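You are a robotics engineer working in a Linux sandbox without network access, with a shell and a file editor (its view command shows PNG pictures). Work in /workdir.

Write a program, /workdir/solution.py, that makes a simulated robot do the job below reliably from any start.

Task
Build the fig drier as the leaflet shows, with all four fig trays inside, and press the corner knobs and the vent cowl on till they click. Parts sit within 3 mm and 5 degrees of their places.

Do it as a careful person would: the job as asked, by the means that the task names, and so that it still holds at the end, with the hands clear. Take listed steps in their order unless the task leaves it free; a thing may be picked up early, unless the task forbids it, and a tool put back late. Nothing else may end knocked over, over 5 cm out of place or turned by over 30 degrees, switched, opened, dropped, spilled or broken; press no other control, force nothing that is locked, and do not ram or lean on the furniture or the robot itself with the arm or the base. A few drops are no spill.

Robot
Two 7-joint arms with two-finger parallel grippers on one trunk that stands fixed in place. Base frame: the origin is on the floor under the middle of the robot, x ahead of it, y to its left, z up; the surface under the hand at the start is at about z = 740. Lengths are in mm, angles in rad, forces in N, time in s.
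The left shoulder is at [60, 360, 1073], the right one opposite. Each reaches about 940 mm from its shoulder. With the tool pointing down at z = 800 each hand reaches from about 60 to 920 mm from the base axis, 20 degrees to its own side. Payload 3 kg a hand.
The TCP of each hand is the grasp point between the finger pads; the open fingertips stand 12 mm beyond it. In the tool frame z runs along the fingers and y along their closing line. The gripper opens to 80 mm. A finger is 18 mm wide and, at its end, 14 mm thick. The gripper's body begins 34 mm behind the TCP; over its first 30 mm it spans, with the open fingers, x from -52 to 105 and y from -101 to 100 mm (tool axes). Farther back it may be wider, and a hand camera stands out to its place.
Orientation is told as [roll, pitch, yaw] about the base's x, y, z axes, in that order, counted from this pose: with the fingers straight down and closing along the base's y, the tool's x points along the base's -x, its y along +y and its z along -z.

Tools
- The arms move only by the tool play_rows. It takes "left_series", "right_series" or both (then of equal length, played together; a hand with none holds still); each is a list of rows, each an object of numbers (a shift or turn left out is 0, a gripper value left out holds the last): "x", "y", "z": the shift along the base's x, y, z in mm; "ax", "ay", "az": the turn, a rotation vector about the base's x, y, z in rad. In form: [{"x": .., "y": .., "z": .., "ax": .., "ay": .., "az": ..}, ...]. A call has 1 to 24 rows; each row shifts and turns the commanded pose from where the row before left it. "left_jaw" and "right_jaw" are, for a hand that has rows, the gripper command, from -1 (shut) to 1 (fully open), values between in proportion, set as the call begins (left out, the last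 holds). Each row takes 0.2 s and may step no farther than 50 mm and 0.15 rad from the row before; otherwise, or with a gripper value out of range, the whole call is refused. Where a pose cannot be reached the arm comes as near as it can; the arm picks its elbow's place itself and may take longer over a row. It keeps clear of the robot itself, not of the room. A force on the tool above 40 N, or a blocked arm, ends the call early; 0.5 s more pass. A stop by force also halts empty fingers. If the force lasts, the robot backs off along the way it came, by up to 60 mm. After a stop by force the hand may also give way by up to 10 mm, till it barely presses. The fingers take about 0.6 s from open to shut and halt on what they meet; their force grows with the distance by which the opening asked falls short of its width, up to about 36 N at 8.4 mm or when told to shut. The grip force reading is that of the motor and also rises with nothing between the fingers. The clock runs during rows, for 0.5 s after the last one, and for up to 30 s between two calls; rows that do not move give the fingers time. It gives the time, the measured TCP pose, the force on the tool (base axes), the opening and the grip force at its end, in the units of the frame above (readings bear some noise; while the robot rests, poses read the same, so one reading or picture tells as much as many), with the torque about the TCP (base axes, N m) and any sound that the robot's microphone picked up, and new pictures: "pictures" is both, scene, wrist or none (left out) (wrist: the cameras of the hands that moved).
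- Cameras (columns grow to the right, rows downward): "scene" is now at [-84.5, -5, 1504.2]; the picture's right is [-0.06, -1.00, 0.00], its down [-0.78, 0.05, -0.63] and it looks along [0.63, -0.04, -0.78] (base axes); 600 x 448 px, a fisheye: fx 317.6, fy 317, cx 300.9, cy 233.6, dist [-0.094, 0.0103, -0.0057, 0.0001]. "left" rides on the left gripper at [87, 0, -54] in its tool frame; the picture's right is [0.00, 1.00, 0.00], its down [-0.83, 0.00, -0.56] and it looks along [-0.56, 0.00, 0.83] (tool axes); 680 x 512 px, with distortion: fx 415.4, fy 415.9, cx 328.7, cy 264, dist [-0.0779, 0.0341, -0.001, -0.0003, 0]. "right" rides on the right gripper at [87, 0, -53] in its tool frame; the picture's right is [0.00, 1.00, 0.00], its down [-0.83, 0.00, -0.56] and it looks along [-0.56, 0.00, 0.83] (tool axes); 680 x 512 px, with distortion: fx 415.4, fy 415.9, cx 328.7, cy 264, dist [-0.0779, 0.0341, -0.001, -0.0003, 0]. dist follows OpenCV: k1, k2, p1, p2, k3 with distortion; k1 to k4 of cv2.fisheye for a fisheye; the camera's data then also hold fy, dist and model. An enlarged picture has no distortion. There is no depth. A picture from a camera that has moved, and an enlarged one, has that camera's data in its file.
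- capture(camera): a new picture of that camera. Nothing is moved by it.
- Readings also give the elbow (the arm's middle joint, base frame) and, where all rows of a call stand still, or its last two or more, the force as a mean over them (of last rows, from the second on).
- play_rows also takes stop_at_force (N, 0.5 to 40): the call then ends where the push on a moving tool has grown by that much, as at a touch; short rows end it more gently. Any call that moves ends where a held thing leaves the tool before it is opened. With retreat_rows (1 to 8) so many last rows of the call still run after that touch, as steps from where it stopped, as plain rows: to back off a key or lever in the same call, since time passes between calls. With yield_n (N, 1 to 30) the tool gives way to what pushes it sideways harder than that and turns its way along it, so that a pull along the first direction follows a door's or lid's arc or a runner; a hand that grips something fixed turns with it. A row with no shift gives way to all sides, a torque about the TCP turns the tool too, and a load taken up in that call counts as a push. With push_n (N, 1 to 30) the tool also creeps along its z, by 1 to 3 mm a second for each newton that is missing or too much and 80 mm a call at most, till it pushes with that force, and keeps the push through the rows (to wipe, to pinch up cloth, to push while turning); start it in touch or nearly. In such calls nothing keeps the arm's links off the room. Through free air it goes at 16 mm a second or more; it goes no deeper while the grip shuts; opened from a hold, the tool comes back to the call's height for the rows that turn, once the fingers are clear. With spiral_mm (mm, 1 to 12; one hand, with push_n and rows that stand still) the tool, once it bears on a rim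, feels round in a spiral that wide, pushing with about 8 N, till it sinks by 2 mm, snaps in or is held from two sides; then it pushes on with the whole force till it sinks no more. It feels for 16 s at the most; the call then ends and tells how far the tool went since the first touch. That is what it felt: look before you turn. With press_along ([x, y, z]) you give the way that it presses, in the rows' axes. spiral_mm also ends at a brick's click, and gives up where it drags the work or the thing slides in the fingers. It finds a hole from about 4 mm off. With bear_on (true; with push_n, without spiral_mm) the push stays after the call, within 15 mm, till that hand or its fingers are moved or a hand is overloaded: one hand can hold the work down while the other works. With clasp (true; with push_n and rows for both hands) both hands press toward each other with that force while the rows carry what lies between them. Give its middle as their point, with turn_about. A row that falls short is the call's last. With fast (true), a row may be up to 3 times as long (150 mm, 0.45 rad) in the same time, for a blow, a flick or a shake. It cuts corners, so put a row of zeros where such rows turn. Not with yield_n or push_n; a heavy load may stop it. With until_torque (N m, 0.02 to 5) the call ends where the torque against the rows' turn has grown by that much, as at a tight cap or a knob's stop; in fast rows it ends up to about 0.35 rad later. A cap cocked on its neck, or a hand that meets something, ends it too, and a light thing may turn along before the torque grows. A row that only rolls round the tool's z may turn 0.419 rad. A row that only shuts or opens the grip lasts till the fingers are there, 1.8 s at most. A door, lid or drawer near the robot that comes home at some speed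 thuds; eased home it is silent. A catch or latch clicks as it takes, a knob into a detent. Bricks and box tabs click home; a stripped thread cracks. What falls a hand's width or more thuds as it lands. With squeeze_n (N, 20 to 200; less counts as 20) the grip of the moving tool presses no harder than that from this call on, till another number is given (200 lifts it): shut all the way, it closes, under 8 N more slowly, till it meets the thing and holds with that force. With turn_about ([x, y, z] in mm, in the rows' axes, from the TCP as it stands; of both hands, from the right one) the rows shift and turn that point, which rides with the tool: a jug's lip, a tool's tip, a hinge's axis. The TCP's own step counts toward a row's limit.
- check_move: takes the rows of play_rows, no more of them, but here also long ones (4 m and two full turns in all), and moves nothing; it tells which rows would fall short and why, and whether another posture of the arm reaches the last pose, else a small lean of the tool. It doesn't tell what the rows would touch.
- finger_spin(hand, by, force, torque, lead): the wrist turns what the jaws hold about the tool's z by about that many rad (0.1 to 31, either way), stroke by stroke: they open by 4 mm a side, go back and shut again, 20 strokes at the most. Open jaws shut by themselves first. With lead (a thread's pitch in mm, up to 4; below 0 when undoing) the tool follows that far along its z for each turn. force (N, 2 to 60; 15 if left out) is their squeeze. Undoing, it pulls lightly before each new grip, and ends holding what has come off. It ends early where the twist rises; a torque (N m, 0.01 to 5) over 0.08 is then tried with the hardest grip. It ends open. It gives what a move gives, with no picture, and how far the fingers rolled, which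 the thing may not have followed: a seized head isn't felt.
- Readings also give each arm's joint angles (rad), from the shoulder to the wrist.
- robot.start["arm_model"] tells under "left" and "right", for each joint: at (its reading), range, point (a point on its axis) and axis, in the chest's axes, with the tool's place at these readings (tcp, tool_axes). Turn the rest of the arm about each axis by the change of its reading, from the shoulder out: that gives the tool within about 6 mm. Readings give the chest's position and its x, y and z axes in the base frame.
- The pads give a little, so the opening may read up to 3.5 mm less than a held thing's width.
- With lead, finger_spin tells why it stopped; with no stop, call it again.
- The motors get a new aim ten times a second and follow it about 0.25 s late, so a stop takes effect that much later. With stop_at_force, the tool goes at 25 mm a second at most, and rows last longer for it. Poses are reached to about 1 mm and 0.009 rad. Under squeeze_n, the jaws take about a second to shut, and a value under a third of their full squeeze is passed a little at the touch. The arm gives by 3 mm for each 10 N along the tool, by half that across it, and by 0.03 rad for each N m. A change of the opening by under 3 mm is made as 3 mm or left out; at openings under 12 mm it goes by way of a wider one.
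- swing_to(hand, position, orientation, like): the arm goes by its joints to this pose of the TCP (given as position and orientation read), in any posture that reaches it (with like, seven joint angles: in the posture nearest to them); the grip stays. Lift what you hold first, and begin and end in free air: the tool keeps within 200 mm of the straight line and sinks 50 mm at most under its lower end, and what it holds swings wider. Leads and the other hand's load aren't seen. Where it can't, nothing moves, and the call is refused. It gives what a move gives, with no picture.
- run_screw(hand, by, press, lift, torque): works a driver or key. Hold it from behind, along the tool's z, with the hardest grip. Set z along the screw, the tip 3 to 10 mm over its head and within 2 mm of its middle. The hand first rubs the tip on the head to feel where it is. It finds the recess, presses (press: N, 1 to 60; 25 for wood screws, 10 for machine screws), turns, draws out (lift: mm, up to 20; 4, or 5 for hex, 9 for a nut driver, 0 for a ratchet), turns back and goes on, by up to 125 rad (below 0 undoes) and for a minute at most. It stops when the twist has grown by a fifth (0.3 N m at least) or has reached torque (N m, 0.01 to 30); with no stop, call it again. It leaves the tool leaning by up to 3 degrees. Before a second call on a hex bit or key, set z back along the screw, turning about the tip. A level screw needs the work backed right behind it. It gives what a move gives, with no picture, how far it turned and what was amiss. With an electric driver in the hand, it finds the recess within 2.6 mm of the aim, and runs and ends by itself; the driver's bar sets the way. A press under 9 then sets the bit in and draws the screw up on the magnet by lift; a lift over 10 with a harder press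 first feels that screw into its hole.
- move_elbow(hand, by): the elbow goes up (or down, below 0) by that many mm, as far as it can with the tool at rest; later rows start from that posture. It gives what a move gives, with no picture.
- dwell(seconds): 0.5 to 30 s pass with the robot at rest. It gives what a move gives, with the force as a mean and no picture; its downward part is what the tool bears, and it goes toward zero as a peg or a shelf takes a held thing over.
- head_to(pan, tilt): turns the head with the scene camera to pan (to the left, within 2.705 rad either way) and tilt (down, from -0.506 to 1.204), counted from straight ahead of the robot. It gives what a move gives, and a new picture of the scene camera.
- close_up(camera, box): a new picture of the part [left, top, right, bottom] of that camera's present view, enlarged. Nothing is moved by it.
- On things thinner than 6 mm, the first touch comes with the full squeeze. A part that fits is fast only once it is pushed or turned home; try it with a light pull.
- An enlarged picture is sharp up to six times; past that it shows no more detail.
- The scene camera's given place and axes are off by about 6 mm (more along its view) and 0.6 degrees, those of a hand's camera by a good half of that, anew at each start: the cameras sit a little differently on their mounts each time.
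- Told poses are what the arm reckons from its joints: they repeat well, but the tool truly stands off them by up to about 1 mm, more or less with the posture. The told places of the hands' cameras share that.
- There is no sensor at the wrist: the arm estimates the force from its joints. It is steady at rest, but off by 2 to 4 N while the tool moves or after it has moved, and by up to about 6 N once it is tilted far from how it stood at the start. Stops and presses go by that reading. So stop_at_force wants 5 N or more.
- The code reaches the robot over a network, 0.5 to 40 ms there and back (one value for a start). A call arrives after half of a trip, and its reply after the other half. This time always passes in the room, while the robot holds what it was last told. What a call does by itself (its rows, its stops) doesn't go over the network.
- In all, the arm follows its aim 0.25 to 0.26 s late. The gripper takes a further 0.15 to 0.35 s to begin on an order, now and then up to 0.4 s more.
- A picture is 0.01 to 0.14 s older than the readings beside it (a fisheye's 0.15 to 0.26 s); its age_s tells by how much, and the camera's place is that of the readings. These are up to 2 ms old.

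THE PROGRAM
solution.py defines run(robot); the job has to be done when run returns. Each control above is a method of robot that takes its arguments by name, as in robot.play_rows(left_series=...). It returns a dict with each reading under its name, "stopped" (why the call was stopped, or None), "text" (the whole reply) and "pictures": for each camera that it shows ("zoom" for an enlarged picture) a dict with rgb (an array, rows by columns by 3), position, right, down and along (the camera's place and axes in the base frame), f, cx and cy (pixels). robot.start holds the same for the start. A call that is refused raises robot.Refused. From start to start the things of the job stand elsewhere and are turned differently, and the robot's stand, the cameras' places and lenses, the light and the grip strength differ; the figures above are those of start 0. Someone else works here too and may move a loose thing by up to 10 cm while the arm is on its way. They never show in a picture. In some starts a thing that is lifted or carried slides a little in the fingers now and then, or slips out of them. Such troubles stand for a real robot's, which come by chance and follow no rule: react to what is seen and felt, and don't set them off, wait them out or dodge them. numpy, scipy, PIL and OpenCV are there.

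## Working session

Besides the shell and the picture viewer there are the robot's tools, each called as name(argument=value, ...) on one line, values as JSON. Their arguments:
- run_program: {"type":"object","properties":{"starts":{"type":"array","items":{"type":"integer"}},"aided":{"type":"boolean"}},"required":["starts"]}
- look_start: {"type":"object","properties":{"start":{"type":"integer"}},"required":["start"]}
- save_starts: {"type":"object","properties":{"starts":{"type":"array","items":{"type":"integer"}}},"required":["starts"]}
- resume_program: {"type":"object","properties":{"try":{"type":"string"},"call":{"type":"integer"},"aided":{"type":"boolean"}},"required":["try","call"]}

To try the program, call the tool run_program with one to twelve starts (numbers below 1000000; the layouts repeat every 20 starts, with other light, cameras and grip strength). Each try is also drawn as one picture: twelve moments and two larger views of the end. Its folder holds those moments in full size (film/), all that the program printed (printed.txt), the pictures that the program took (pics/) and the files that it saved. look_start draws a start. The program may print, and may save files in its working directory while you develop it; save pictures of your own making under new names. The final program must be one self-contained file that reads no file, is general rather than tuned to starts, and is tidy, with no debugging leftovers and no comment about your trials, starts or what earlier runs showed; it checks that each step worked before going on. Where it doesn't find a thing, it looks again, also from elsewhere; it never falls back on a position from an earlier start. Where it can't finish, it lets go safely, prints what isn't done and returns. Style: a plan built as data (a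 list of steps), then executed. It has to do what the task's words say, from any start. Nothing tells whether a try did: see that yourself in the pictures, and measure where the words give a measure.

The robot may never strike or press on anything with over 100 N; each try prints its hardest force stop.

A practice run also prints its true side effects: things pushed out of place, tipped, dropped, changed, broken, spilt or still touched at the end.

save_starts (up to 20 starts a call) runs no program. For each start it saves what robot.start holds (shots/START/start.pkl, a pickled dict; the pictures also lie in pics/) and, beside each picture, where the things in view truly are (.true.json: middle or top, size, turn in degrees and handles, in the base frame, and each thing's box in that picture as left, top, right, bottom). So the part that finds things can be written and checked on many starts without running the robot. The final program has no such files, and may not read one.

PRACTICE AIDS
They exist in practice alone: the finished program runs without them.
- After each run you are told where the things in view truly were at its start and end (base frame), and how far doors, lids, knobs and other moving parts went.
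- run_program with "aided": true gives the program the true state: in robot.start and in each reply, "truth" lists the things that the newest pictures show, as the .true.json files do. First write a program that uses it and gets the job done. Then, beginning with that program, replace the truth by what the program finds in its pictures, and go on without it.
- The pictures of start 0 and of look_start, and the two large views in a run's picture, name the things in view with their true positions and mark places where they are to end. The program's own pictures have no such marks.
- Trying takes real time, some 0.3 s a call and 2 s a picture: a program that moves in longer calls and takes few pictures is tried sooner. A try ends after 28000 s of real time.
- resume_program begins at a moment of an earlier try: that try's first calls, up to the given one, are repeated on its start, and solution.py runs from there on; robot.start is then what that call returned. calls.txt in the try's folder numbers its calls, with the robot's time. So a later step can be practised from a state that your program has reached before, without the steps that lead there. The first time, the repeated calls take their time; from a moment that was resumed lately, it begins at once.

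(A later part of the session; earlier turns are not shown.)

```bash
cd /workdir && cat src/60_arm.py src/70_bench.py
```

```text
# ---------------------------------------------------------------- an arm with its hand and camera

HAND_TO_WRIST, WRIST_OFFSET, ARM_LENGTH = 210.0, 88.0, 719.0
ROLL_MIDDLE, ROLL_RANGE, MOST_TILT = 0.785, 2.65, 1.0
GIVE = 0.3          # mm that the arm gives along the tool for each newton
LEAST_TURN = 0.006  # the arm follows neither smaller turns nor shifts of less than a whole millimetre
MOST_ROWS = 24


class Setback(Exception):
    """Something did not work out; the step may be tried again."""


def row_of(step):
    return dict(zip(("x", "y", "z", "ax", "ay", "az"), map(float, step)))


def rows_through(poses):
    return [row_of([*(after - before)[:3, 3], *step_of(after @ inverse(before))[3:]])
            for before, after in zip(poses, poses[1:])]


class Arm:
    def __init__(self, robot, name, side):
        self.robot, self.name, self.side = robot, name, side
        self.shoulder = np.array([60.0, 360.0 * side, 1073.0])
        self.rest = at(330, 620 * side, 1050)
        self.read(robot.start)
        self.lens = View(robot.start["pictures"][name])
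        self.mount = inverse(self.pose) @ self.lens.told
        self.mount_error = self.posture_error = IDENTITY
        self.load = self.grip = self.lie = None  # the held part, the grip on it and its pose in the hand
        self.mate = None
        self.clicked = False

    def read(self, reply):
        self.reply = reply
        self.pose = at(*reply[self.name + "_position"])
        self.pose[:3, :3] = Rotation.from_euler("xyz", reply[self.name + "_orientation"]).as_matrix()
        self.opening = reply[self.name + "_width"]
        self.force = np.array(reply[self.name + "_wrist_force"])

    # What the arm can reach

    def wrist(self, pose):
        flange = moved(pose, (0, 0, HAND_TO_WRIST))
        outward = flange - self.shoulder
        outward -= pose[:3, 2] * (outward @ pose[:3, 2])
        return flange - WRIST_OFFSET * outward / np.linalg.norm(outward)

    def slack(self, pose):
        """How much farther the arm could stretch."""
        return ARM_LENGTH - float(np.linalg.norm(self.wrist(pose) - self.shoulder))

    def easy_yaw(self, pose):
        """The yaw at which the last joint is in the middle of its range."""
        x, y = pose[:2, 3] - self.shoulder[:2]
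        return math.atan2(y, x) - self.side * ROLL_MIDDLE

    def roll(self, pose):
        return wrapped(yaw_of(pose) - self.easy_yaw(pose))

    def strain(self, pose):
        """How awkward a pose is: best the hand is upright, faces away from the shoulder and has reach to spare."""
        return 8 * abs(self.roll(pose) - self.side * ROLL_MIDDLE) + 60 * tilt_of(pose) - min(self.slack(pose), 25)

    def reaches(self, pose, spare=6.0):
        tilt = tilt_of(pose)
        return tilt < MOST_TILT and abs(self.roll(pose)) < ROLL_RANGE - 0.6 * tilt and self.slack(pose) > spare

    def can_turn_to(self, goal):
        """Whether the joints allow a pose; for a hand that leans much, the robot itself is asked."""
        if tilt_of(goal) < 0.55:
            return True
        rows = rows_through([self.pose] + self.way(self.pose, goal, 150.0, 0.4))
        return "fall short" not in self.robot.check_move(**{self.name + "_series": rows})["text"]

    def within_reach(self, pose):
        for _ in range(3):
            inward = self.shoulder[:2] - pose[:2, 3]
            pose = at(*(max(0.0, 3.0 - self.slack(pose)) * inward / np.linalg.norm(inward))) @ pose
        return pose

    # Moving

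    def way(self, start, goal, stride, turn=0.14):
        """Evenly spaced poses after start up to goal, turning the way that the last joint allows."""
        ends = []
        for pose in (start, goal):
            yaw = self.easy_yaw(pose) + self.roll(pose)
            ends.append(np.r_[step_of(pose @ at(yaw=-yaw)), yaw])
        change = ends[1] - ends[0]
        count = math.ceil(max(np.linalg.norm(change[:3]) / stride, np.linalg.norm(change[3:]) / turn, 1))
        return [self.within_reach(motion(step) @ at(yaw=step[6])) for step in np.linspace(*ends, count + 1)[1:]]

    def play(self, rows, **options):
        """Plays the rows; returns why they were stopped, if they were."""
        self.posture_error = IDENTITY
        for first in range(0, len(rows), MOST_ROWS):
            self.read(self.robot.play_rows(**{self.name + "_series": rows[first:first + MOST_ROWS]}, **options))
            self.clicked |= any(sound in str(self.reply.get("heard")) for sound in ("snap", "click"))
            if self.load and self.opening < self.grip.width - 4:
                self.load.lost = True
                raise Setback(f"the {self.let_go().kind.name} slipped out of the fingers")
            if self.reply["stopped"]:
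                return self.reply["stopped"]
        return None

    def move(self, *goals, start=None, stride=40.0, **options):
        """Goes through the goals, or, given a start, makes the steps that would lead from there through them."""
        poses = [self.pose if start is None else start]
        for goal in goals:
            poses += self.way(poses[-1], goal, stride)
        return self.play(rows_through(poses), **options)

    def go(self, *goals, stride=40.0):
        """A move through free air."""
        stopped = self.move(*goals, stride=stride)
        if stopped:
            raise Setback(f"the {self.name} arm was {stopped}")

    def lift(self, height, stride=10.0):
        self.go(raised(self.pose, height), stride=stride)

    def feel(self, shift, force=7.0, stride=3.0):
        """A slow shift that ends at a touch; returns whether it did."""
        return bool(self.move(at(*shift) @ self.pose, stride=stride, stop_at_force=force))

    def press(self, force, height=25.0):
        """Presses down step by step, up to this force or a click, and rises clear again."""
        self.clicked, rest, travel = False, self.force[2], 0.0
        while not self.clicked and self.force[2] - rest < force and travel < 1.5 * force:
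            travel += 3.0
            if self.play([{"z": -1.0}] * 3):
                break
        self.lift(travel + height)

    def settle(self, goal, point=(0.0, 0.0, 0.0)):
        """Goes to the goal and corrects the pose until a point of the hand is where the goal has it."""
        self.go(goal, stride=20.0)
        for may_turn in (True, True, False, False):
            turn = step_of(goal @ inverse(self.pose))[3:]
            turn *= may_turn * (np.abs(turn) > LEAST_TURN)
            lever = moved(motion([0, 0, 0, *turn]), self.pose[:3, :3] @ point)
            shift = np.round(0.85 * (moved(goal, point) - self.pose[:3, 3] - lever))
            if not (turn.any() or shift.any()):
                return
            self.play([row_of([*shift, *turn])])

    def set_jaws(self, opening):
        if abs(opening - self.opening) > 2:
            self.play([{"x": 0.0}] * 2, **{self.name + "_jaw": opening / 40.0 - 1.0})

    def held(self):
        """The pose of the part in the hand."""
        return self.pose @ self.lie

    def let_go(self):
        part, self.load = self.load, None
        part.pose = self.held()
        self.set_jaws(self.grip.opening)
        return part

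    def body(self):
        return hand_shape(round(self.opening))

    # Looking

    def looking_at(self, point, distance, yaw, pitch=0.0):
        """The hand's pose that has a point before its camera, well below the fingers in the picture."""
        turned = at(yaw=yaw) @ pitched(pitch)
        return at(*(point - moved(turned @ self.mount, distance * np.array([0.0, -0.17, 0.985])))) @ turned

    def look(self, points):
        """An enlarged picture of these points."""
        error = self.mount_error @ self.posture_error
        self.lens.pose = self.pose @ self.mount @ error
        picture = self.robot.close_up(camera=self.name, box=self.lens.box_around(points))["pictures"]["zoom"]
        return View(picture, error, [(Shape(meshes=self.body().boxes[:6]), self.pose), (self.mate.body(), self.mate.pose)])


# ---------------------------------------------------------------- the table and what is on it

TABLE_Z = 740.0
AREA = np.array([[490.0, -720.0], [960.0, 720.0]])
EMPTY_HEIGHT, LOAD_HEIGHT, BERTH = 220.0, 45.0, 25.0  # over the table, and from what stands on it


def around(pose, radius, height=0.0):
    return moved(upright(pose), circle(radius, 0.0, 12) + circle(radius, height, 12))


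def surroundings(shape, pose, margin):
    """The corners of a box that holds the shape with a margin."""
    return moved(pose, list(itertools.product(*(shape.bounds + [[-margin], [margin]]).T)))


class Bench:
    """Knows where the parts are and moves the hands among them."""

    def __init__(self, robot):
        self.robot = robot
        self.arms = self.right, self.left = Arm(robot, "right", -1), Arm(robot, "left", 1)
        self.right.mate, self.left.mate = self.left, self.right
        self.parts = []
        self.table_z = TABLE_Z
        self.building = False

    def all_of(self, kind):
        return [part for part in self.parts if part.kind is kind]

    @property
    def base(self):
        return self.all_of(BASES)[0]

    def standing(self, *but):
        return [part for part in self.parts if part not in (*but, self.left.load, self.right.load)]

    def is_on_table(self, part):
        return part.kind.marks and abs(part.pose[2, 3] - self.table_z) < 4 and tilt_of(part.pose) < 0.06

    def assembly(self, holder):
        """The base or the rack with all that sits in it. Trays lie too loosely to be measured by."""
        members = [(part.kind.shape, part.seat) for part in self.parts if part.holder is holder]
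        return Shape.joined([(holder.kind.shape, IDENTITY)] + [member for member in members if member[0] is not TRAY],
                            [member for member in members if member[0] is TRAY])

    def put_at(self, holder, pose):
        holder.pose = pose
        for part in self.parts:
            if part.holder is holder:
                part.note(pose @ part.seat)

    def obstacles(self, *but):
        return np.vstack([np.zeros((0, 3))] + [part.points() for part in self.standing(*but)])

    def is_clear(self, arm, pose, opening, points, margin=3.0):
        """Whether the hand can come down to just before a pose, and from there along its fingers into it."""
        hand, wrist = hand_shape(opening), arm.wrist(pose)
        if hand.lowest(pose) < self.table_z:
            return False
        points = points[np.abs(points - pose[:3, 3]).max(1) < 450]
        forearm, offsets = (arm.shoulder - wrist) / np.linalg.norm(arm.shoulder - wrist), points - wrist
        off_forearm = np.linalg.norm(offsets - np.clip(offsets @ forearm, 0, 380)[:, None] * forearm, axis=1)
        return not (off_forearm.min(initial=99) < 62 or hand.escape(backed(pose, margin - 0.5), pose[:3, 2], points, margin)
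                    or hand.escape(backed(pose, 35), UP, points, margin))

    def headroom(self, bodies, height):
        """How far some (shape, pose) have to rise to be this high over the table and over all that stands on it."""
        points = self.obstacles()
        points = points[points[:, 2] > self.table_z + height - BERTH]
        return max(max(self.table_z + height - shape.lowest(pose), shape.escape(pose, UP, points, BERTH))
                   for shape, pose in bodies)

    def overhead(self, arm, pose):
        """The pose straight above this one in which the hand, and its load, keep clear of everything."""
        load = [(arm.load.kind.shape, pose @ arm.lie)] if arm.load else []
        return raised(pose, self.headroom([(arm.body(), pose), *load], LOAD_HEIGHT if load else EMPTY_HEIGHT))

    def cross(self, arm, goal):
        """Up, across and down to the goal. A load is carried no higher than it has to be."""
        level = min(arm.pose[2, 3], goal[2, 3])
        poses = [raised(pose, level - pose[2, 3]) for pose in (arm.pose, *arm.way(arm.pose, goal, 38.0))]
        heights = ndimage.maximum_filter1d([self.overhead(arm, pose)[2, 3] for pose in poses], 3)
        if arm.load:
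            heights[[0, -1]] = np.maximum(heights[[0, -1]], (arm.pose[2, 3], goal[2, 3]))
        else:
            heights = np.maximum(heights, np.linspace(arm.pose[2, 3], goal[2, 3], len(poses)))
        heights = np.minimum(np.maximum.accumulate(heights), np.maximum.accumulate(heights[::-1])[::-1])
        arm.go(*(raised(pose, height - level) for pose, height in zip(poses, heights)), goal)

    def post(self, arm):
        """The pose from which an idle hand watches the drier."""
        return arm.looking_at(moved(self.base.pose, (0, 0, 150)), 520, -1.0 * arm.side, -0.45)

    def withdraw(self, arm, place):
        if misfit_of(arm.pose, place)[0] > 40:
            self.cross(arm, place)

    def travel(self, arm, goal):
        """Goes to the goal, the other hand having withdrawn."""
        mate = arm.mate
        watches = self.building and mate.side * (self.post(mate)[1, 3] - goal[1, 3]) > 120
        self.withdraw(mate, self.post(mate) if watches else mate.rest)
        if apart(arm.pose, goal) < 30 and misfit_of(arm.pose, goal)[1] < 0.15:
            arm.go(goal)
        else:
            self.cross(arm, goal)

    def park(self):
        for arm in sorted(self.arms, key=lambda arm: -arm.side * arm.pose[1, 3]):
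            self.withdraw(arm, arm.rest)
```

```bash
cd /workdir && cat src/72_scout.py src/75_handler.py
```

```text
# ---------------------------------------------------------------- looking

# How far off a pose may be, along and about its own axes.
ON_A_PLANE = (6.0, 6.0, 0.7, 0.002, 0.002, 0.06)
IN_THE_RACK = (3.0, 3.0, 1.0, 0.005, 0.02, 0.02)
LOOSELY_SEATED = (3.0, 3.0, 3.0, 0.02, 0.02, 0.02)
ANYHOW = (6.0, 6.0, 6.0, 0.1, 0.1, 0.1)
DRIER_PLAY = (3.0, 3.0, 0.7, 0.003, 0.003, 0.02)
BETWEEN_THE_ARMS = (1.2, 1.2, 1.2, 0.002, 0.002, 0.003)
SLIDES = [(x, 0, z, 0, pitch, 0) for pitch in (0, 0.07, -0.07, 0.15, -0.15) for x, z in ((0, -6), (7, 0), (-7, 0), (0, 6))]


class Scout(Bench):
    """Finds the parts and measures them."""

    def __init__(self, robot):
        super().__init__(robot)
        self.head_error = IDENTITY

    # Looking over the table

    def head_views(self):
        self.park()
        lens = View(self.robot.head_to(pan=0.0, tilt=0.8)["pictures"]["scene"], self.head_error)
        boxes = [lens.box_around(around(at(AREA[:, 0].mean(), y, self.table_z), 230, 60)) for y in (440, 0, -440)]
        return [View(self.robot.close_up(camera="scene", box=box)["pictures"]["zoom"], self.head_error)
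                for box in boxes]

    @staticmethod
    def is_taken(kind, pose, others):
        """Whether a part of this kind could not stand there for the others."""
        core = moved(pose, circle(0.2 * kind.spacing, 0.0))
        return any(other.kind.shape.gap(moved(inverse(other.pose), core)) < 0 for other in others)

    def candidates(self, views, kind, low, high, others, blockers=()):
        """The places at which the views show a part of this kind on the table, the likeliest first."""
        shape, found = FULL_RACK if kind is RACKS else kind.shape, []
        for guess, alike in search(views, kind, np.maximum(low, AREA[0]), np.minimum(high, AREA[1]), self.table_z):
            if not self.is_taken(kind, guess, others):
                starts = [(0, shift, 0, 0, 0, 0) for shift in (-20, -10, 0, 10, 20)] if kind is RACKS else (None,)
                pose, agreement = fit(views, shape, guess, ON_A_PLANE, blockers, starts=starts)
                if agreement > kind.least_agreement:
                    found.append((upright(pose), alike * agreement))
        return [pose for pose, merit in sorted(found, key=lambda entry: -entry[1]) if merit > kind.least_merit]

    def enter(self, views):
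        """Notes the parts in the views that are still missing."""
        for kind in ON_TABLE:
            missing = len(self.all_of(kind)) < kind.count
            for pose in self.candidates(views, kind, *AREA, self.parts) if missing else ():
                if len(self.all_of(kind)) < kind.count and not self.is_taken(kind, pose, self.parts):
                    if kind is BASES and pose[1, 1] < pose[0, 1]:
                        pose = pose @ at(yaw=math.pi)  # its front is the opening that faces the left arm
                    self.parts.append(part := Part(kind, pose))
                    if kind is RACKS:
                        self.parts += [Part(FRAMES, pose @ seat, part, seat) for seat in FRAMES_IN_RACK]
                        self.parts += [Part(SCREENS, pose @ seat, part, seat) for seat in SCREENS_IN_RACK]

    def survey(self, views, needed):
        """Finds the parts in the head's views, and with the hands' cameras those needed that do not show there."""
        self.parts = []
        self.enter(views)
        for arm, y, yaw in ((self.right, -440, 0), (self.right, -200, 0), (self.right, -560, 0.8),
                            (self.left, 0, -0.5), (self.left, 230, 0), (self.left, 480, 0)):
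            for x in (700, 500):
                if any(len(self.all_of(kind)) < kind.count for kind in needed):
                    self.travel(arm, at(x, y, 1040, yaw))
                    self.enter([arm.look(around(at(x + 100, y, self.table_z), 400))])
        for kind in needed:
            if not self.all_of(kind):
                raise Setback(f"no {kind.name} was found")
            self.parts += [Part(kind, self.all_of(kind)[0].pose, lost=True) for _ in range(kind.count - len(self.all_of(kind)))]

    # Looking at one part

    def blockers(self, part, pose):
        return [(other.kind.shape, other.pose) for other in self.standing(part)
                if apart(other.pose, pose) < 420 and not other.lost]

    def sight(self, arm, part):
        """Measures a part at its last place; returns whether it is still there."""
        kind = part.kind
        spread = ON_A_PLANE if self.is_on_table(part) else IN_THE_RACK if part.holder else LOOSELY_SEATED
        view = arm.look(surroundings(kind.shape, part.pose, 15))
        pose, agreement = fit([view], kind.shape, part.pose, spread, self.blockers(part, part.pose))
        there = agreement > CLEAR_SIGHT * (0.6 if part.stray else 1.0) and misfit_of(pose, part.pose)[0] < 7
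        if there:
            part.note(pose)
        return there

    def visit(self, arm, part, yaw=0.0):
        """Looks for a part from high up, where it is seen even if it has been moved; returns whether it was."""
        kind, spot = part.kind, part.pose[:2, 3]
        if part.holder:
            self.travel(arm, self.overhead(arm, arm.looking_at(moved(part.holder.pose, 90 * UP), 400, yaw)))
            self.locate(arm, part.holder)
            return True
        self.travel(arm, self.overhead(arm, at(*part.pose[:3, 3], yaw) @ at(x=-60)))
        view = arm.look(around(part.pose, np.linalg.norm(kind.shape.bounds[1, :2]) + 120, kind.top[2]))
        others = [other for other in self.standing(part) if apart(other.pose, part.pose) > kind.spacing / 2]
        poses = self.candidates([view], kind, spot - 125, spot + 125, others, self.blockers(part, part.pose))
        if poses:
            part.note(min(poses, key=lambda pose: apart(pose, part.pose)))
        part.lost = not poses
        return bool(poses)

    def locate(self, arm, holder):
        """Measures the rack or the drier as a whole, even if it has been moved."""
        shape, guess = self.assembly(holder), holder.pose
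        view = arm.look(surroundings(shape, guess, 90))
        pose, agreement = max((fit([view], shape, pose, ON_A_PLANE) for pose in (guess, *scan(view, shape, guess, 130))),
                              key=lambda result: result[1])
        if agreement < 0.7 * CLEAR_SIGHT:
            raise Setback(f"the {holder.kind.name} is not where it was")
        self.put_at(holder, pose)

    def sight_load(self, arm, cameras, play):
        """Measures how the part lies in the hand."""
        shape = arm.load.kind.shape
        sights = [(camera.look(surroundings(shape, arm.held(), 15)), shape, ()) for camera in cameras]
        step, traces = adjust(sights, lambda step: [arm.pose @ motion(step) @ arm.lie] * len(sights), play)
        if agreement_of(traces) > 0.7 * CLEAR_SIGHT:
            arm.lie = motion(step) @ arm.lie

    def measure(self, arm, part):
        """Measures the drier and a part at it together, with both hands' cameras; returns the part's pose on the base."""
        watcher, kind, shape = arm.mate, part.kind, self.assembly(self.base)
        guess = arm.held() if part is arm.load else part.pose
        pivot, play = (arm.pose, kind.play) if part is arm.load else (guess, LOOSELY_SEATED)
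        near = arm.look(surroundings(kind.shape, guess, 30))
        far = watcher.look(np.vstack([surroundings(shape, self.base.pose, 0), surroundings(kind.shape, guess, 0)]))

        def place(unknowns):
            base = self.base.pose
            drier, pose = base @ motion(unknowns[:6]), pivot @ motion(unknowns[6:12]) @ inverse(pivot) @ guess
            skew = base @ motion(unknowns[12:]) @ inverse(base)
            return drier, pose, skew @ drier, skew @ pose

        def attempt(start):
            drier, pose = place(start)[:2]
            sights = [(view, *seen) for view in (near, far)
                      for seen in ((shape, [(kind.shape, pose)]), (kind.shape, [(shape, drier)]))]
            unknowns, traces = adjust(sights, place, (*DRIER_PLAY, *play, *BETWEEN_THE_ARMS), start=start)
            return agreement_of(traces[1::2]), agreement_of(traces[::2]), unknowns

        seen, drier_seen, unknowns = attempt(np.zeros(18))
        if drier_seen < CLEAR_SIGHT:
            self.locate(watcher, self.base)
            seen, drier_seen, unknowns = attempt(np.zeros(18))
        for slide in SLIDES:
            if seen < 1.3 * kind.clear_sight:
                other = attempt(np.r_[unknowns[:6], slide, unknowns[12:]])
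                seen, drier_seen, unknowns = other if other[0] > seen + 0.04 else (seen, drier_seen, unknowns)
        if seen < kind.clear_sight or drier_seen < 0.7 * CLEAR_SIGHT:
            part.lost = part is not arm.load
            raise Setback(f"the {kind.name} is not seen at the drier")
        drier, pose, skewed, _ = place(unknowns)
        watcher.posture_error = inverse(far.told @ watcher.mount_error) @ drier @ inverse(skewed) @ far.pose
        self.put_at(self.base, drier)
        part.pose = pose
        if part is arm.load:
            arm.lie = inverse(arm.pose) @ pose
        return inverse(drier) @ pose

    # Looking for a part that is lost

    def views_around(self, point, radius):
        """Pictures of what lies about a point, from all the sides that the hands can get to."""
        views, yaws = [], [2.8, 1.9, 0.95, 0.0, -0.95, -1.9, -2.8]
        for yaw in yaws if self.right.pose[1, 3] > -self.left.pose[1, 3] else yaws[::-1]:
            poses = {arm: self.overhead(arm, arm.looking_at(point, 380, yaw, -0.2)) for arm in self.arms}
            arm = max(self.arms, key=lambda arm: arm.reaches(poses[arm], -30) * (arm.slack(poses[arm]) + 30))
            if arm.reaches(poses[arm], -30):
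                arm.set_jaws(80)
                self.travel(arm, poses[arm])
                views.append(arm.look(ball(radius, 0.0) + point))
        return views

    def inspect(self, part, guesses):
        """Looks closely at a place; returns whether the part lies there in about one of these poses."""
        kind, before = part.kind, part.pose
        views = self.views_around(moved(guesses[0], kind.middle), np.linalg.norm(kind.shape.bounds[1] - kind.middle) + 15)
        blockers = self.blockers(part, guesses[0])
        pose, agreement = max((fit(views, kind.shape, guess, ANYHOW, blockers, (6.0, *COARSE)) for guess in guesses),
                              key=lambda result: result[1])
        if agreement < CLEAR_SIGHT or any(np.linalg.norm(moved(pose, kind.middle) - moved(place, kind.middle)) < 12
                                          for shape, place in blockers if shape is kind.shape):
            return False
        if kind is SCREENS:  # it is alike either way up, and topples over the edge that it lands on
            pose = min(pose, pose @ at(z=SCREEN_HEIGHT) @ rolled(math.pi),
                       key=lambda pose: apart(pose, before) + pose[2, 3])
        part.note(pose)
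        part.holder, part.lost, part.stray, part.doubts = None, False, True, 0
        return True

    def recover(self, part):
        """Finds a lost part, near its last place or else anywhere on the table."""
        last = moved(part.pose, part.kind.middle)[:2]
        elsewhere = [np.array([AREA[:, 0].mean(), y]) for y in (-520, -180, 180, 520)]
        for spot in (last, *sorted(elsewhere, key=lambda spot: np.linalg.norm(spot - last))):
            views = self.views_around(np.r_[spot, self.table_z + 50], 260)
            low, high = np.maximum(spot - 260, AREA[0] - 60), np.minimum(spot + 260, AREA[1] + 60)
            hunt = Hunt(views, self.blockers(part, at(*spot)), part.kind,
                        np.r_[low, self.table_z - CELL], np.r_[high, self.table_z + 310])
            if any(self.inspect(part, guesses) for guesses in hunt.guesses()):
                return self.park()
        raise Setback(f"a {part.kind.name} is nowhere to be seen")

    def find(self, kind):
        """The parts of a kind that wait to be built in, after looking for all that is lost."""
        for part in self.standing():
            if part.lost:
                self.recover(part)
        return [part for part in self.standing() if part.kind is kind and part.holder is not self.base]

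    # Finding how the cameras truly sit

    def calibrate_hand(self, arm, part):
        """Finds how the hand's camera truly sits, from one part seen from several sides."""
        shape, guess, seen = part.kind.shape, part.pose, []
        for yaw, pitch in ((0, 0), (-1.2, 0), (0, 0.4), (1.57, 0), (2.3, 0.2), (3.0, 0)):
            arm.go(arm.looking_at(guess[:3, 3], 305, -arm.side * yaw, pitch))
            view = arm.look(moved(guess, 1.3 * shape.points))
            pose, _ = fit([view], shape, guess, (10, 10, 3, 0.001, 0.001, 0.03), reaches=(12, 8, 6, 4, 3, 2),
                          starts=[(x, y, 0, 0, 0, 0) for x in (-9, 0, 9) for y in (-9, 0, 9)])
            pose, agreement = fit([view], shape, pose, (5, 5, 5, 0.02, 0.02, 0.02), reaches=(2, *FINE))
            if agreement < part.kind.least_agreement:
                raise Setback(f"the {part.kind.name} was lost from sight")
            seen.append((view.told, inverse(view.pose) @ pose))

        def misfit(unknowns):
            back = inverse(guess @ at(*unknowns[6:]))
            errors = [step_of(back @ told @ motion(unknowns[:6]) @ local) for told, local in seen]
            return np.r_[(errors / np.array([0.3, 0.3, 0.4, 0.002, 0.002, 0.002])).ravel(),
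                         unknowns[:3] / 3, unknowns[3:6] / 0.005]

        result = least_squares(misfit, np.zeros(10), x_scale=[1, 1, 1, 0.01, 0.01, 0.01, 1, 1, 1, 0.01], loss="soft_l1")
        if np.abs(result.fun).max() > 8:
            raise Setback(f"the views of the {part.kind.name} do not agree")
        arm.mount_error = motion(result.x[:6])
        part.pose = guess @ at(*result.x[6:])

    def calibrate_head(self, views, known):
        """Finds how the head's camera truly sits, from parts that the hands have measured."""
        pairs = []
        for part in known:
            spot = part.pose[:2, 3]
            for pose in self.candidates(views, part.kind, spot - 40, spot + 40, [])[:1]:
                turn = yaw_of(part.pose) - yaw_of(pose)
                corners = [(x, y, 10) for x, y in both(70, 60)]
                pairs.append((moved(pose @ at(yaw=turn - wrapped(turn, math.pi)), corners), moved(part.pose, corners)))
        if not pairs:
            raise Setback("the head's camera does not show what the hands saw")
        seen, true = (np.vstack(points) for points in zip(*pairs))
        view = views[1]
        told = view.told

        def rays(camera, points):
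            local = moved(inverse(camera), points)
            return local / np.linalg.norm(local, axis=1, keepdims=True)

        def misfit(step):
            camera = told @ motion(step)
            return np.r_[1000 * (rays(camera, true) - rays(view.pose, seen)).ravel(), step[:3] / 6, step[3:] / 0.01]

        step = least_squares(misfit, np.zeros(6), x_scale=[1, 1, 1, 0.001, 0.001, 0.001]).x
        self.head_error = motion(step)
        return [View(view.picture, self.head_error) for view in views]


# ---------------------------------------------------------------- taking, passing and putting down


@dataclass(eq=False)
class Hold:
    """A way for an arm to take a part where it lies."""
    arm: Arm
    part: Part
    pose: np.ndarray  # the part's, spun to suit the grip
    grip: Grip

    @cached_property
    def hand(self):
        return self.pose @ self.grip.pose


@lru_cache(maxsize=None)
def landing(kind, grip):
    """A part's pose as it meets the table: upright, or a round one as nearly so as the hand's body allows."""
    for lean in sorted(0.08 * np.arange(-40, 41), key=abs) if kind.round else ():
        pose = raised(pitched(lean), -kind.shape.lowest(pitched(lean)))
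        if hand_shape(grip.opening).lowest(pose @ grip.pose) > 1.0:
            return pose
    return IDENTITY


class Handler(Scout):
    """Moves the parts about."""

    def __init__(self, robot):
        super().__init__(robot)
        self.misses = []  # hand poses in which the fingers did not get their part
        self.known_area = AREA

    @staticmethod
    def holds(arm, part, place, grips):
        """The ways in which an arm reaches a part that lies in this place."""
        found = (Hold(arm, part, pose, grip) for pose in part.kind.spun(place) for grip in grips)
        return [hold for hold in found if arm.reaches(hold.hand)]

    def cost(self, hold):
        missed = sum((misfit_of(hold.hand, pose) < (10, 0.2)).all() for pose in self.misses)
        return hold.arm.strain(hold.hand) + hold.grip.cost + 150 * missed

    def all_holds(self, part):
        return sorted((hold for arm in self.arms for hold in self.holds(arm, part, part.pose, part.kind.grips)),
                      key=self.cost)

    def is_open(self, hold):
        return (self.is_clear(hold.arm, hold.hand, hold.grip.opening, self.obstacles(hold.part))
                and hold.arm.can_turn_to(hold.hand))

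    def close_on(self, arm, part, grip):
        """From just before a part, looks at it once more, goes in and shuts the fingers on it."""
        if not self.sight(arm, part):
            trouble = f"the {part.kind.name} is not where it was"
        else:
            goal = part.pose @ grip.pose
            arm.settle(backed(goal, 16))
            touched = arm.feel(-goal[:3, 2] * (16 + 3 * grip.pinch), 8, stride=2 if grip.pinch else 4)
            trouble = f"the fingers met something beside the {part.kind.name}"
            if not touched or (inverse(goal) @ arm.pose)[2, 3] < 2 + grip.pinch:
                if touched and grip.pinch:
                    arm.go(backed(arm.pose, -1.5))
                arm.set_jaws(0)
                if abs(arm.opening - grip.width) < 4:
                    arm.load, arm.grip, arm.lie = part, grip, inverse(grip.pose)
                    part.holder, part.doubts = None, 0
                    return
                trouble = f"the fingers missed the {part.kind.name}"
                arm.set_jaws(grip.opening)
            self.misses.append(goal)
        arm.go(backed(arm.pose, 45), stride=15)
        part.doubts += 1
        part.lost = part is not arm.mate.load and (part.stray or part.doubts > 1)
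        raise Setback(trouble)

    def pick(self, hold):
        """Picks a part up unless it turns out to have been moved; returns whether it did."""
        arm, part = hold.arm, hold.part
        part.pose = hold.pose
        if not part.stray:
            arm.set_jaws(80)
            if not self.visit(arm, part, yaw_of(hold.hand)) or (misfit_of(part.pose, hold.pose) > (12, 0.15)).any():
                return False
        arm.set_jaws(hold.grip.opening)
        self.travel(arm, backed(part.pose @ hold.grip.pose, 35))
        self.close_on(arm, part, hold.grip)
        if part.kind is TRAYS and self.building:
            on_base = moved(inverse(self.base.pose), part.points())
            if BASE.gap(on_base) < -10 and on_base[:, 1].mean() > 30:  # it sticks out of the drier
                arm.go(at(*self.base.pose[:3, :3] @ (0, 110 - on_base[:, 1].min(), 3)) @ arm.pose, stride=8)
        arm.lift(30)
        if hold.grip.pinch:
            self.sight_load(arm, [arm], ANYHOW)
        return True

    def put_down(self, arm, pose):
        self.travel(arm, raised(pose, 25) @ inverse(arm.lie))
        self.sight_load(arm, [arm], arm.load.kind.play)
        arm.settle(raised(pose, 20) @ inverse(arm.lie))
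        arm.feel((0, 0, -22), 6, stride=2)
        part = arm.let_go()
        part.lost, part.stray = tilt_of(pose) > 0.1, False
        part.pose = part.pose if part.lost else upright(part.pose, pose[2, 3])
        arm.go(backed(arm.pose, 35), stride=10)

    def free_spots(self, part, keep_off):
        """Places on the table for a part, the nearest first, that keep clear of these poses of the base."""
        kind, (low, high) = part.kind, self.known_area
        others, points = self.standing(part), self.obstacles(part)
        spots = [at(x, y, self.table_z, yaw) for x in np.arange(low[0], high[0], 15) for y in np.arange(low[1], high[1], 15)
                 for yaw in ((0.0,) if kind.round else (0.0, QUARTER))]
        if kind.round:
            low = low + (40, 0)  # it may roll
        for spot in sorted(spots, key=lambda spot: apart(spot, part.pose)):
            outline = moved(spot, kind.shape.points[::3])
            if ((outline[:, :2] > low) & (outline[:, :2] < high)).all() \
                    and all(BASE.gap(moved(inverse(pose), outline)) > kind.room + 10 for pose in keep_off) \
                    and not self.is_taken(kind, spot, others) \
                    and kind.shape.gap(moved(inverse(spot), points)) > (35 if kind.round else 15):
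                yield spot

    def landing_at(self, spot, arm, part, grip):
        """A pose at the spot in which the arm can set down a part that it holds by this grip, if there is one."""
        poses = [pose @ landing(part.kind, grip) for pose in part.kind.spun(spot)]
        for pose in sorted(poses, key=lambda pose: arm.strain(pose @ grip.pose)):
            if arm.reaches(pose @ grip.pose, 15) and self.is_open(Hold(arm, part, pose, grip)):
                return pose
        return None

    def shift(self, part, spots):
        """Sets a part down, as upright as can be, at the first of the spots to which an arm can carry it."""
        holds = sorted(self.all_holds(part), key=lambda hold: tilt_of(landing(part.kind, hold.grip)))
        holds = list(itertools.islice(filter(self.is_open, holds), 8))
        for spot, hold in ((spot, hold) for spot in (spots if holds else ()) for hold in holds):
            pose = self.landing_at(spot, hold.arm, part, hold.grip)
            if pose is not None:
                if self.pick(hold):
                    self.put_down(hold.arm, pose)
                return True
        return False

    def put_back(self, arm):
        """Sets down what the hand holds: in its place in the rack, or on the table."""
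        part = arm.load
        if part.kind.marks:
            poses = (self.landing_at(spot, arm, part, arm.grip) for spot in self.free_spots(part, [self.base.pose]))
        else:
            poses = (pose for pose in part.kind.spun(self.all_of(RACKS)[0].pose @ part.seat)
                     if arm.reaches(pose @ arm.grip.pose, 0))
        flat = at(*arm.held()[:2, 3], self.table_z) @ at(*-arm.held()[:3, 3]) @ arm.held()
        flat = raised(flat, self.headroom([(part.kind.shape, flat)], BERTH) - BERTH)
        self.put_down(arm, next((pose for pose in poses if pose is not None), flat))

    def meetings(self, giver, kind, held, grip):
        """Poses in the air, the best first, in which a part that is held so can be taken by the other hand."""
        hand, ups = hand_shape(80), [held[:3, 2], grip.pose[:3, 2]][::giver.side]
        if abs(ups[0] @ ups[1]) > 0.5 or hand.escape(grip.pose, grip.pose[:3, 2], moved(held, hand.skin), 20):
            return []
        turn = Rotation.align_vectors([(0, 1, 1), (0, -1, 1)], ups)[0].as_rotvec()
        found = []
        for y, yaw in itertools.product((0, 130, -130, 260, -260), (0, 0.35, -0.35)):
            pose = at(620, y, self.table_z + 200, yaw) @ motion([0, 0, 0, *turn]) @ at(*-kind.middle)
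            hands = ((giver, held), (giver.mate, grip.pose))
            if all(arm.reaches(pose @ place, 40) for arm, place in hands):
                pose = raised(pose, -200)
                rise = self.headroom([(kind.shape, pose)] + [(hand, pose @ place) for _, place in hands], LOAD_HEIGHT)
                found.append((rise + sum(arm.strain(pose @ place) for arm, place in hands), raised(pose, rise + 15)))
        return [pose for _, pose in sorted(found, key=lambda entry: entry[0])]

    def hand_over(self, giver, grip, pose):
        """Passes the held part to the other hand, which takes it by this grip."""
        taker, part = giver.mate, giver.load
        self.withdraw(taker, taker.rest)
        self.cross(giver, pose @ inverse(giver.lie))
        taker.set_jaws(80)
        self.cross(taker, backed(giver.held() @ grip.pose, 110))
        for play in (ANYHOW, LOOSELY_SEATED):
            self.sight_load(giver, self.arms, play)
            part.pose, part.stray = giver.held(), True
            taker.go(backed(part.pose @ grip.pose, 35), stride=20)
        taker.set_jaws(grip.opening)
        self.close_on(taker, part, grip)
        giver.let_go()
        giver.go(backed(giver.pose, 110), stride=15)
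        self.withdraw(giver, giver.rest)
        self.sight_load(taker, [taker], part.kind.play)
```

```bash
cd /workdir && cat src/80_builder.py src/90_plan.py
```

```text
# ---------------------------------------------------------------- the job

NUDGES = [(0.0, 0.0), (0.0, 0.0), (0.8, 0.0), (-0.8, 0.0), (0.0, 0.8), (0.0, -0.8)]
LEANS = (0.0, 0.1, -0.1, 0.2, -0.2, 0.3, -0.3, 0.4, -0.4, 0.5, -0.5)


class Builder(Handler):
    """Builds the drier."""

    def __init__(self, robot):
        super().__init__(robot)
        self.measured = []

    # Getting ready

    def look_round(self):
        self.survey(self.head_views(), (ROOFS, BASES, RACKS, TRAYS))

    def calibrate(self, hand, kind):
        arm = getattr(self, hand)
        part = max(self.find(kind), key=lambda part: arm.slack(part.pose))
        if not self.visit(arm, part):
            raise Setback(f"the {kind.name} is not where it was")
        self.calibrate_hand(arm, part)
        self.measured.append(part)

    def take_stock(self):
        self.table_z = float(np.mean([part.pose[2, 3] for part in self.measured]))
        self.survey(self.calibrate_head(self.head_views(), self.measured), ON_TABLE)
        points = self.obstacles()
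        self.known_area = np.array([points[:, :2].min(0), points[:, :2].max(0)])

    # Getting a part into a hand that can bring it to its seat

    def placings(self, arm, kind, seat, grip, spare=6.0, base=None):
        """The poses on the base, each with its way in, by which the arm can seat a part that it holds by this grip."""
        if not grip.seats or kind is TRAYS and arm is self.right:
            return
        base = self.base.pose if base is None else base
        found = [(pose, entry) for pose in ([seat] if kind is TRAYS else kind.spun(seat)) for entry in kind.entries
                 if all(arm.reaches(base @ pose @ shift @ grip.pose, spare) for shift in (entry[0], entry[-1], kind.last))]
        for pose, entry in sorted(found, key=lambda placing: arm.strain(base @ placing[0] @ placing[1][0] @ grip.pose)):
            if tilt_of(grip.pose) < 0.05 or self.is_clear(arm, base @ pose @ grip.pose, grip.opening, self.obstacles()):
                yield pose, entry

    def best_hold(self, kind, places, seat):
        """The hold, if any, by which one of some parts goes straight from its place to the seat."""
        options = []
        for arm, grip in itertools.product(self.arms, kind.grips):
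            for pose, _ in itertools.islice(self.placings(arm, kind, seat, grip), 1):
                strain = arm.strain(self.base.pose @ pose @ grip.pose)
                options += [(strain + self.cost(hold) + 0.05 * apart(place, self.base.pose), hold)
                            for part, place in places.items() for hold in self.holds(arm, part, place, [grip])]
        return next((hold for _, hold in sorted(options, key=lambda option: option[0]) if self.is_open(hold)), None)

    def routes(self, giver, kind, held, seat, passes):
        """Hand-overs (grip, pose) that bring a part to a hand that can seat it, at once or by a further one."""
        for grip in (grip for grip in kind.grips if not grip.pinch and grip.cost <= 100):
            if any(self.placings(giver.mate, kind, seat, grip)) if passes == 1 else not grip.seats:
                poses = self.meetings(giver, kind, held, grip)
                if poses and (passes == 1 or any(self.routes(giver.mate, kind, grip.pose, seat, 1))):
                    yield from ((grip, pose) for pose in poses[:4])

    def pass_on(self, arm, seat):
        """Hands the held part over toward a hand that can seat it; returns whether there was a way."""
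        self.withdraw(arm.mate, arm.mate.rest)
        for passes in (1, 2):
            for grip, pose in self.routes(arm, arm.load.kind, inverse(arm.lie), seat, passes):
                if arm.can_turn_to(pose @ inverse(arm.lie)) and arm.mate.can_turn_to(pose @ grip.pose):
                    self.hand_over(arm, grip, pose)
                    return True
        return False

    def bring_nearer(self, part, seat):
        """Moves a part on toward a pose from which it can go to the seat; returns whether there was a way."""
        kind = part.kind
        if kind.marks:
            return self.shift(part, (spot for spot in self.free_spots(part, [self.base.pose])
                                     if self.best_hold(kind, {part: spot}, seat)))
        for hold in self.all_holds(part):
            if self.is_open(hold) and any(any(self.routes(hold.arm, kind, hold.grip.pose, seat, passes)) for passes in (1, 2)):
                self.pick(hold)
                return True
        return False

    def fetch(self, kind, seat):
        """Picks up a part for the seat or brings one nearer. One that has strayed goes first."""
        for stray in (True, False):
            parts = [part for part in self.find(kind) if part.stray == stray]
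            hold = parts and self.best_hold(kind, {part: part.pose for part in parts}, seat)
            if hold:
                self.pick(hold)
            if hold or any(self.bring_nearer(part, seat) for part in parts):
                return
        raise Setback(f"no {kind.name} can be reached")

    def take(self, kind, seat):
        """Returns an arm that holds a part for this seat."""
        for _ in range(10):
            arm = self.left if self.left.load else self.right
            if not arm.load:
                self.fetch(kind, seat)
            elif any(self.placings(arm, kind, seat, arm.grip, 2)):
                return arm
            elif kind.marks or not self.pass_on(arm, seat):
                self.put_back(arm)
        raise Setback(f"no {kind.name} could be taken")

    # The base

    def is_workable(self, base, spare):
        """Whether the arms reach all that they have to build on a base in this pose."""
        jobs = [(FRAMES, seat) for seat in FRAME_SEATS] + [(SCREENS, BACK_SEAT), (SCREENS, FRONT_SEAT), (ROOFS, ROOF_SEAT),
                                                           (TRAYS, TRAY_SEATS[0]), (TRAYS, TRAY_SEATS[-1])]
        return all(any(any(self.placings(self.left if kind is TRAYS else self.right, kind, seat, grip, spare, base))
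                       for grip in kind.grips[:2]) for kind, seat in jobs)

    def track(self, site):
        """The base's poses on its straight way to the site."""
        return [at(*(share * (site - self.base.pose)[:3, 3])) @ self.base.pose for share in np.linspace(0, 1, 9)]

    def in_the_way(self, site, spare):
        backs = [inverse(pose) for pose in self.track(site)]
        found = []
        for part in self.standing(self.base):
            if apart(part.pose, site) < 300 or apart(part.pose, self.base.pose) < 300:
                points = moved(part.pose, part.kind.shape.points[::4])
                gaps = [BASE.gap(moved(back, points)) for back in backs]
                if min(gaps) < min(spare, gaps[0] - 1) or gaps[-1] < part.kind.room + spare - 8:
                    found.append(part)
        return found

    def choose_site(self):
        """The handiest place to build at, and the parts that have to make way for it."""
        base, options = self.base.pose, []
        depth = base[0, 3] - self.base.points()[:, 0].min()
        edge = self.known_area[0, 0] + depth
        for x, y in itertools.product(np.arange(edge - 30, 760, 10), base[1, 3] + np.arange(-120, 121, 10)):
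            site = at(x, y, base[2, 3], yaw_of(base))
            beyond = sum(self.right.slack(site @ raised(seat, 30)) < 15 for seat in KNOB_SEATS)
            options.append((apart(site, base) + 5 * max(0.0, edge - x) + 50 * beyond, site))
        best = (math.inf, None, [])
        for cost, site in sorted(options, key=lambda option: option[0]):
            if cost < best[0] and self.is_workable(site, 22):
                hindrances = self.in_the_way(site, 12)
                cost += sum(250 if part.kind in (TRAYS, KNOBS, COWLS) else math.inf for part in hindrances)
                if cost < best[0]:
                    best = (cost, site, hindrances)
        if best[1] is None:
            raise Setback("there is no room to build the drier")
        return best[1:]

    def press_point(self, site):
        """An arm and its pose on the base, in the base's frame, for drawing the base to the site."""
        base, points = self.base.pose, self.obstacles(self.base)
        for lean, lead, arm in itertools.product(LEANS, (15, 40), self.arms):
            for turn in (0, 0.4, -0.4, 0.8, -0.8, math.pi):
                yaw = arm.easy_yaw(base) + arm.side * ROLL_MIDDLE
                pose = at(*base[:3, 3], yaw) @ at(-lead, 0, BASE_HEIGHT + 12.4 + 6 * abs(lean), turn) @ pitched(lean)
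                hold = inverse(base) @ pose
                if all(arm.reaches(place @ hold, 15) and self.is_clear(arm, place @ hold, 80, points, 10)
                       for place in self.track(site)):
                    return arm, hold
        raise Setback("the base cannot be reached")

    def draw_base(self, site):
        """Presses the open fingers on the base and slides it to the site."""
        arm, hold = self.press_point(site)
        arm.set_jaws(80)
        self.travel(arm, raised(self.base.pose @ hold, 45))
        if not self.sight(arm, self.base):
            return
        arm.go(raised(self.base.pose @ hold, 8))
        if not arm.feel((0, 0, -14), 6, stride=2):
            raise Setback("the fingers did not meet the base")
        arm.lift(-20 * GIVE, stride=2)
        shift = (site - self.base.pose)[:3, 3] * (1, 1, 0)
        arm.go(at(*shift) @ arm.pose, stride=10)
        arm.lift(40)
        self.put_at(self.base, at(*shift) @ self.base.pose)

    def site_base(self):
        """Draws the base to where the arms reach all of the drier, after clearing the way."""
        self.empty_hands()
        drawn = False
        for _ in range(10):
            base, = self.find(BASES)
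            if not self.visit(max(self.arms, key=lambda arm: arm.slack(base.pose)), base):
                continue
            site, hindrances = self.choose_site()
            near = apart(site, base.pose) < (30 if drawn else 5)
            if near and self.is_workable(base.pose, 12) and not self.in_the_way(base.pose, 4):
                self.building = True
                return
            if not hindrances:
                self.draw_base(site)
                drawn = True
            elif not self.shift(hindrances[0], self.free_spots(hindrances[0], self.track(site))):
                raise Setback(f"there is no room for the {hindrances[0].kind.name}")
        raise Setback("the base is not within reach")

    # Putting a part in

    def line_up(self, arm, seat):
        """Brings the held part before its seat and measures both; returns its pose on the base and its way in."""
        kind = arm.load.kind
        for _ in range(5):
            pose, entry = next(self.placings(arm, kind, seat, arm.grip, 2), (None, None))
            if pose is None:
                raise Setback(f"the {kind.name} cannot be brought to its place")
            start = pose @ at(*entry[0][:3, 3]) @ kind.hover
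            goal = self.base.pose @ start @ inverse(arm.lie)
            self.travel(arm, goal if apart(arm.pose, goal) < 30 else self.overhead(arm, goal))
            offset = (self.measure(arm, arm.load) - start)[:3, 3]
            if np.linalg.norm(offset[:2]) < 8 and offset[2] < 40:
                return pose, entry
        raise Setback(f"the {kind.name} cannot be lined up")

    def engage(self, arm, seat):
        """Brings the held part some way into its seat; returns the pose on the base that it is to have."""
        for nudge in NUDGES:
            pose, entry = self.line_up(arm, seat)
            way = [self.base.pose @ at(*nudge) @ pose @ shift @ inverse(arm.lie) for shift in entry]
            arm.settle(way[0], arm.lie[:3, 3])
            arm.move(*way[1:], start=way[0], stride=3.0 if arm.load.kind is TRAYS else 1.5, stop_at_force=10)
            error = step_of(inverse(pose @ entry[-1]) @ self.measure(arm, arm.load))
            if np.linalg.norm(error[:2]) < 4 and error[2] < 2.5 and np.linalg.norm(error[3:5]) < 0.04:
                return pose
            back = self.shift_to(arm, pose @ entry[0] @ at(y=22)) if arm.load.kind is TRAYS else (0, 0, 15)
            arm.go(at(*back) @ arm.pose, stride=8)
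        raise Setback(f"the {arm.load.kind.name} does not go in")

    def shift_to(self, arm, pose):
        """The shift that takes the held part to a pose on the base."""
        return (self.base.pose @ pose - arm.held())[:3, 3]

    def stand_in(self, arm, seat):
        """Lowers a side frame, a screen or the roof into its seat and lets go."""
        part, pose = arm.load, self.engage(arm, seat)
        for _ in range(4):
            if part.kind is SCREENS:
                arm.settle(raised(self.base.pose @ pose, -self.shift_to(arm, pose)[2]) @ inverse(arm.lie))
            above_trays = self.base.pose[2, 3] + TRAY_SEATS[-1][2, 3] + TRAY_HEIGHT + FINGERTIP + 3
            depth = self.shift_to(arm, pose)[2] - 1.0
            if seat is FRONT_SEAT:
                depth = max(depth, above_trays - arm.pose[2, 3])
            if not arm.feel((0, 0, depth), 10, stride=4):
                break
            self.measure(arm, part)
            if self.lacks(part, seat) < 5:
                break
        else:
            arm.go(self.overhead(arm, arm.pose), stride=10)
            raise Setback(f"the {part.kind.name} jams")
        arm.let_go().pose = self.base.pose @ pose
        arm.lift(30)
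        self.measure(arm, part)

    def slide_in(self, arm, seat):
        """Slides a tray in on its runners as far as the hand goes and lets go."""
        self.engage(arm, seat)
        if arm.feel(self.shift_to(arm, raised(seat @ TRAYS.last, 4)), 8, stride=5):
            if np.linalg.norm(self.shift_to(arm, seat @ TRAYS.last)) > 8:
                arm.go(at(*self.shift_to(arm, seat @ TRAYS.entries[0][0] @ at(y=22))) @ arm.pose, stride=10)
                raise Setback("the tray catches on the frames")
        arm.feel((0, 0, self.shift_to(arm, seat)[2]), 6, stride=1.5)
        part = arm.let_go()
        part.pose = self.base.pose @ seat @ at(y=(inverse(self.base.pose) @ part.pose)[1, 3])
        arm.lift(18)
        arm.go(self.behind_tray(seat, self.lacks(part, seat) + 8, 18), stride=20)

    def set_on(self, arm, seat):
        """Sets a knob on its peg or the cowl in its collar and lets go."""
        arm.clicked = False
        pose = self.engage(arm, seat)
        arm.feel((0, 0, self.shift_to(arm, pose)[2] + 1.0), 6, stride=1.5)
        part = arm.let_go()
        part.pose, part.clicked = self.base.pose @ raised(pose, 2), arm.clicked
        arm.go(backed(arm.pose, 30), stride=10)

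    # Bringing it home

    def seating(self, part, seat):
        """Of the poses on the base in which a part fills the seat, the one nearest to its own."""
        return min(part.kind.spun(seat), key=lambda pose: misfit_of(self.base.pose @ pose, part.pose)[1])

    def lacks(self, part, seat):
        """How far a part still has to go into the seat; without end if it is not on its way in."""
        kind, on_base, pose = part.kind, inverse(self.base.pose) @ part.pose, self.seating(part, seat)
        x, y, z = moved(on_base, kind.top) - moved(pose, kind.top)
        across, along, most = (z, y, 60) if kind is TRAYS else (y, z, 12)
        straight = tilt_of(on_base) < 0.15 if kind.round else misfit_of(on_base, pose)[1] < 0.08
        return along if straight and math.hypot(x, across) < 4 and -4 < along < most else math.inf

    def behind_tray(self, seat, distance, height=0.0):
        """The left hand's pose with the back of an open finger at a tray that stands out this far."""
        poses = [self.base.pose @ seat @ at(0, distance + TRAY_DEPTH / 2 + FINGER_BACK, TRAY_HEIGHT + height, yaw)
                 for yaw in (0, math.pi)]
        return min(poses, key=lambda pose: abs(self.left.roll(pose)))

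    def push_tray(self, part, seat, beyond):
        """Pushes a tray that lies on its runners to the middle, or a little beyond."""
        arm, out = self.left, self.lacks(part, seat)
        self.travel(arm, self.behind_tray(seat, out + 8, 18))
        arm.set_jaws(80)
        arm.settle(self.behind_tray(seat, out + 6))
        arm.feel((self.behind_tray(seat, -beyond) - arm.pose)[:3, 3], 8, stride=4)
        reached = (arm.pose - self.behind_tray(seat, 0))[:3, 3] @ self.base.pose[:3, 1]
        arm.go(self.behind_tray(seat, reached + 5), self.behind_tray(seat, reached + 5, 60), stride=15)
        part.pose = self.base.pose @ seat @ at(y=max(reached, 0.0))
        self.measure(arm, part)

    def press_on(self, part):
        """Presses the shut fingertips on the top of a part: firmly where it is to click."""
        top, points = moved(part.pose, part.kind.top), self.obstacles(part)
        options = [(arm, at(*top, yaw_of(arm.pose) + turn) @ pitched(lean) @ at(-7 * np.sign(lean), 0, FINGERTIP + 4))
                   for arm in self.arms for turn in turns(12) for lean in (0, 0.15, -0.15, 0.3, -0.3)]
        for arm, pose in sorted(options, key=lambda option: 200 * tilt_of(option[1])
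                                + misfit_of(option[1], option[0].pose) @ (1, 50)):
            if arm.reaches(raised(pose, 15), 3) and self.is_clear(arm, pose, 0, points):
                break
        else:
            raise Setback(f"the {part.kind.name} cannot be reached")
        self.travel(arm, raised(pose, 12))
        arm.set_jaws(0)
        arm.settle(raised(pose, 6))
        arm.feel((0, 0, -25), 6, stride=2)
        arm.press(28 if part.kind.round else 8)
        part.clicked = part.kind.round and arm.clicked
        if not part.clicked:
            arm.set_jaws(80)
            self.measure(arm, part)

    def build_in(self, kind, seat, put_in):
        """Puts a part in its seat, unless it has fallen into it, and brings it home."""
        part = next((part for part in self.find(kind) if not part.doubts and self.lacks(part, seat) < math.inf), None)
        if part is None:
            arm = self.take(kind, seat)
            part = arm.load
            put_in(self, arm, seat)
        for count in range(4):
            lack = self.lacks(part, seat)
            if part.clicked or ((count > 1 and lack < 0.8) if kind.round else lack < 1.7):
                part.holder, part.seat = self.base, self.seating(part, seat)
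                return self.put_at(self.base, self.base.pose)
            if lack == math.inf:
                break
            self.push_tray(part, seat, 0.3 + 1.2 * count) if kind is TRAYS else self.press_on(part)
        part.stray, part.doubts = True, 1
        raise Setback(f"the {kind.name} does not sit in its place")

    def empty_hands(self):
        for arm in self.arms:
            if arm.load:
                self.put_back(arm)

    def finish(self):
        self.empty_hands()
        self.park()


# ---------------------------------------------------------------- the plan

TRIES = 6
CLEAR_AWAY = ("take the hands clear", Builder.finish)
PLAN = [
    ("find the parts", Builder.look_round),
    ("calibrate the right hand's camera", Builder.calibrate, "right", ROOFS),
    ("calibrate the left hand's camera", Builder.calibrate, "left", TRAYS),
    ("take stock of the parts", Builder.take_stock),
    ("draw the base within reach", Builder.site_base),
    *((f"peg side frame {number} into the base", Builder.build_in, FRAMES, seat, Builder.stand_in)
      for number, seat in enumerate(FRAME_SEATS, 1)),
    ("slide the back screen down", Builder.build_in, SCREENS, BACK_SEAT, Builder.stand_in),
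    *((f"slide fig tray {number} in", Builder.build_in, TRAYS, seat, Builder.slide_in)
      for number, seat in enumerate(TRAY_SEATS, 1)),
    ("slide the front screen down", Builder.build_in, SCREENS, FRONT_SEAT, Builder.stand_in),
    ("set the roof on the pegs", Builder.build_in, ROOFS, ROOF_SEAT, Builder.stand_in),
    *((f"press corner knob {number} on till it clicks", Builder.build_in, KNOBS, seat, Builder.set_on)
      for number, seat in enumerate(KNOB_SEATS, 1)),
    ("press the vent cowl on till it clicks", Builder.build_in, COWLS, COWL_SEAT, Builder.set_on),
    CLEAR_AWAY,
]


def carry_out(builder, name, action, *arguments):
    """Tries a step a few times; returns whether it was done."""
    for _ in range(TRIES):
        try:
            action(builder, *arguments)
            return True
        except (Setback, builder.robot.Refused) as trouble:
            print(f"{name}: {trouble}")
    return False


def run(robot):
    builder = Builder(robot)
    for number, step in enumerate(PLAN):
        if not carry_out(builder, *step):
            carry_out(builder, *CLEAR_AWAY)
            print("Not done: " + "; ".join(name for name, *_ in PLAN[number:]))
            return
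    print("The fig drier is built.")
```

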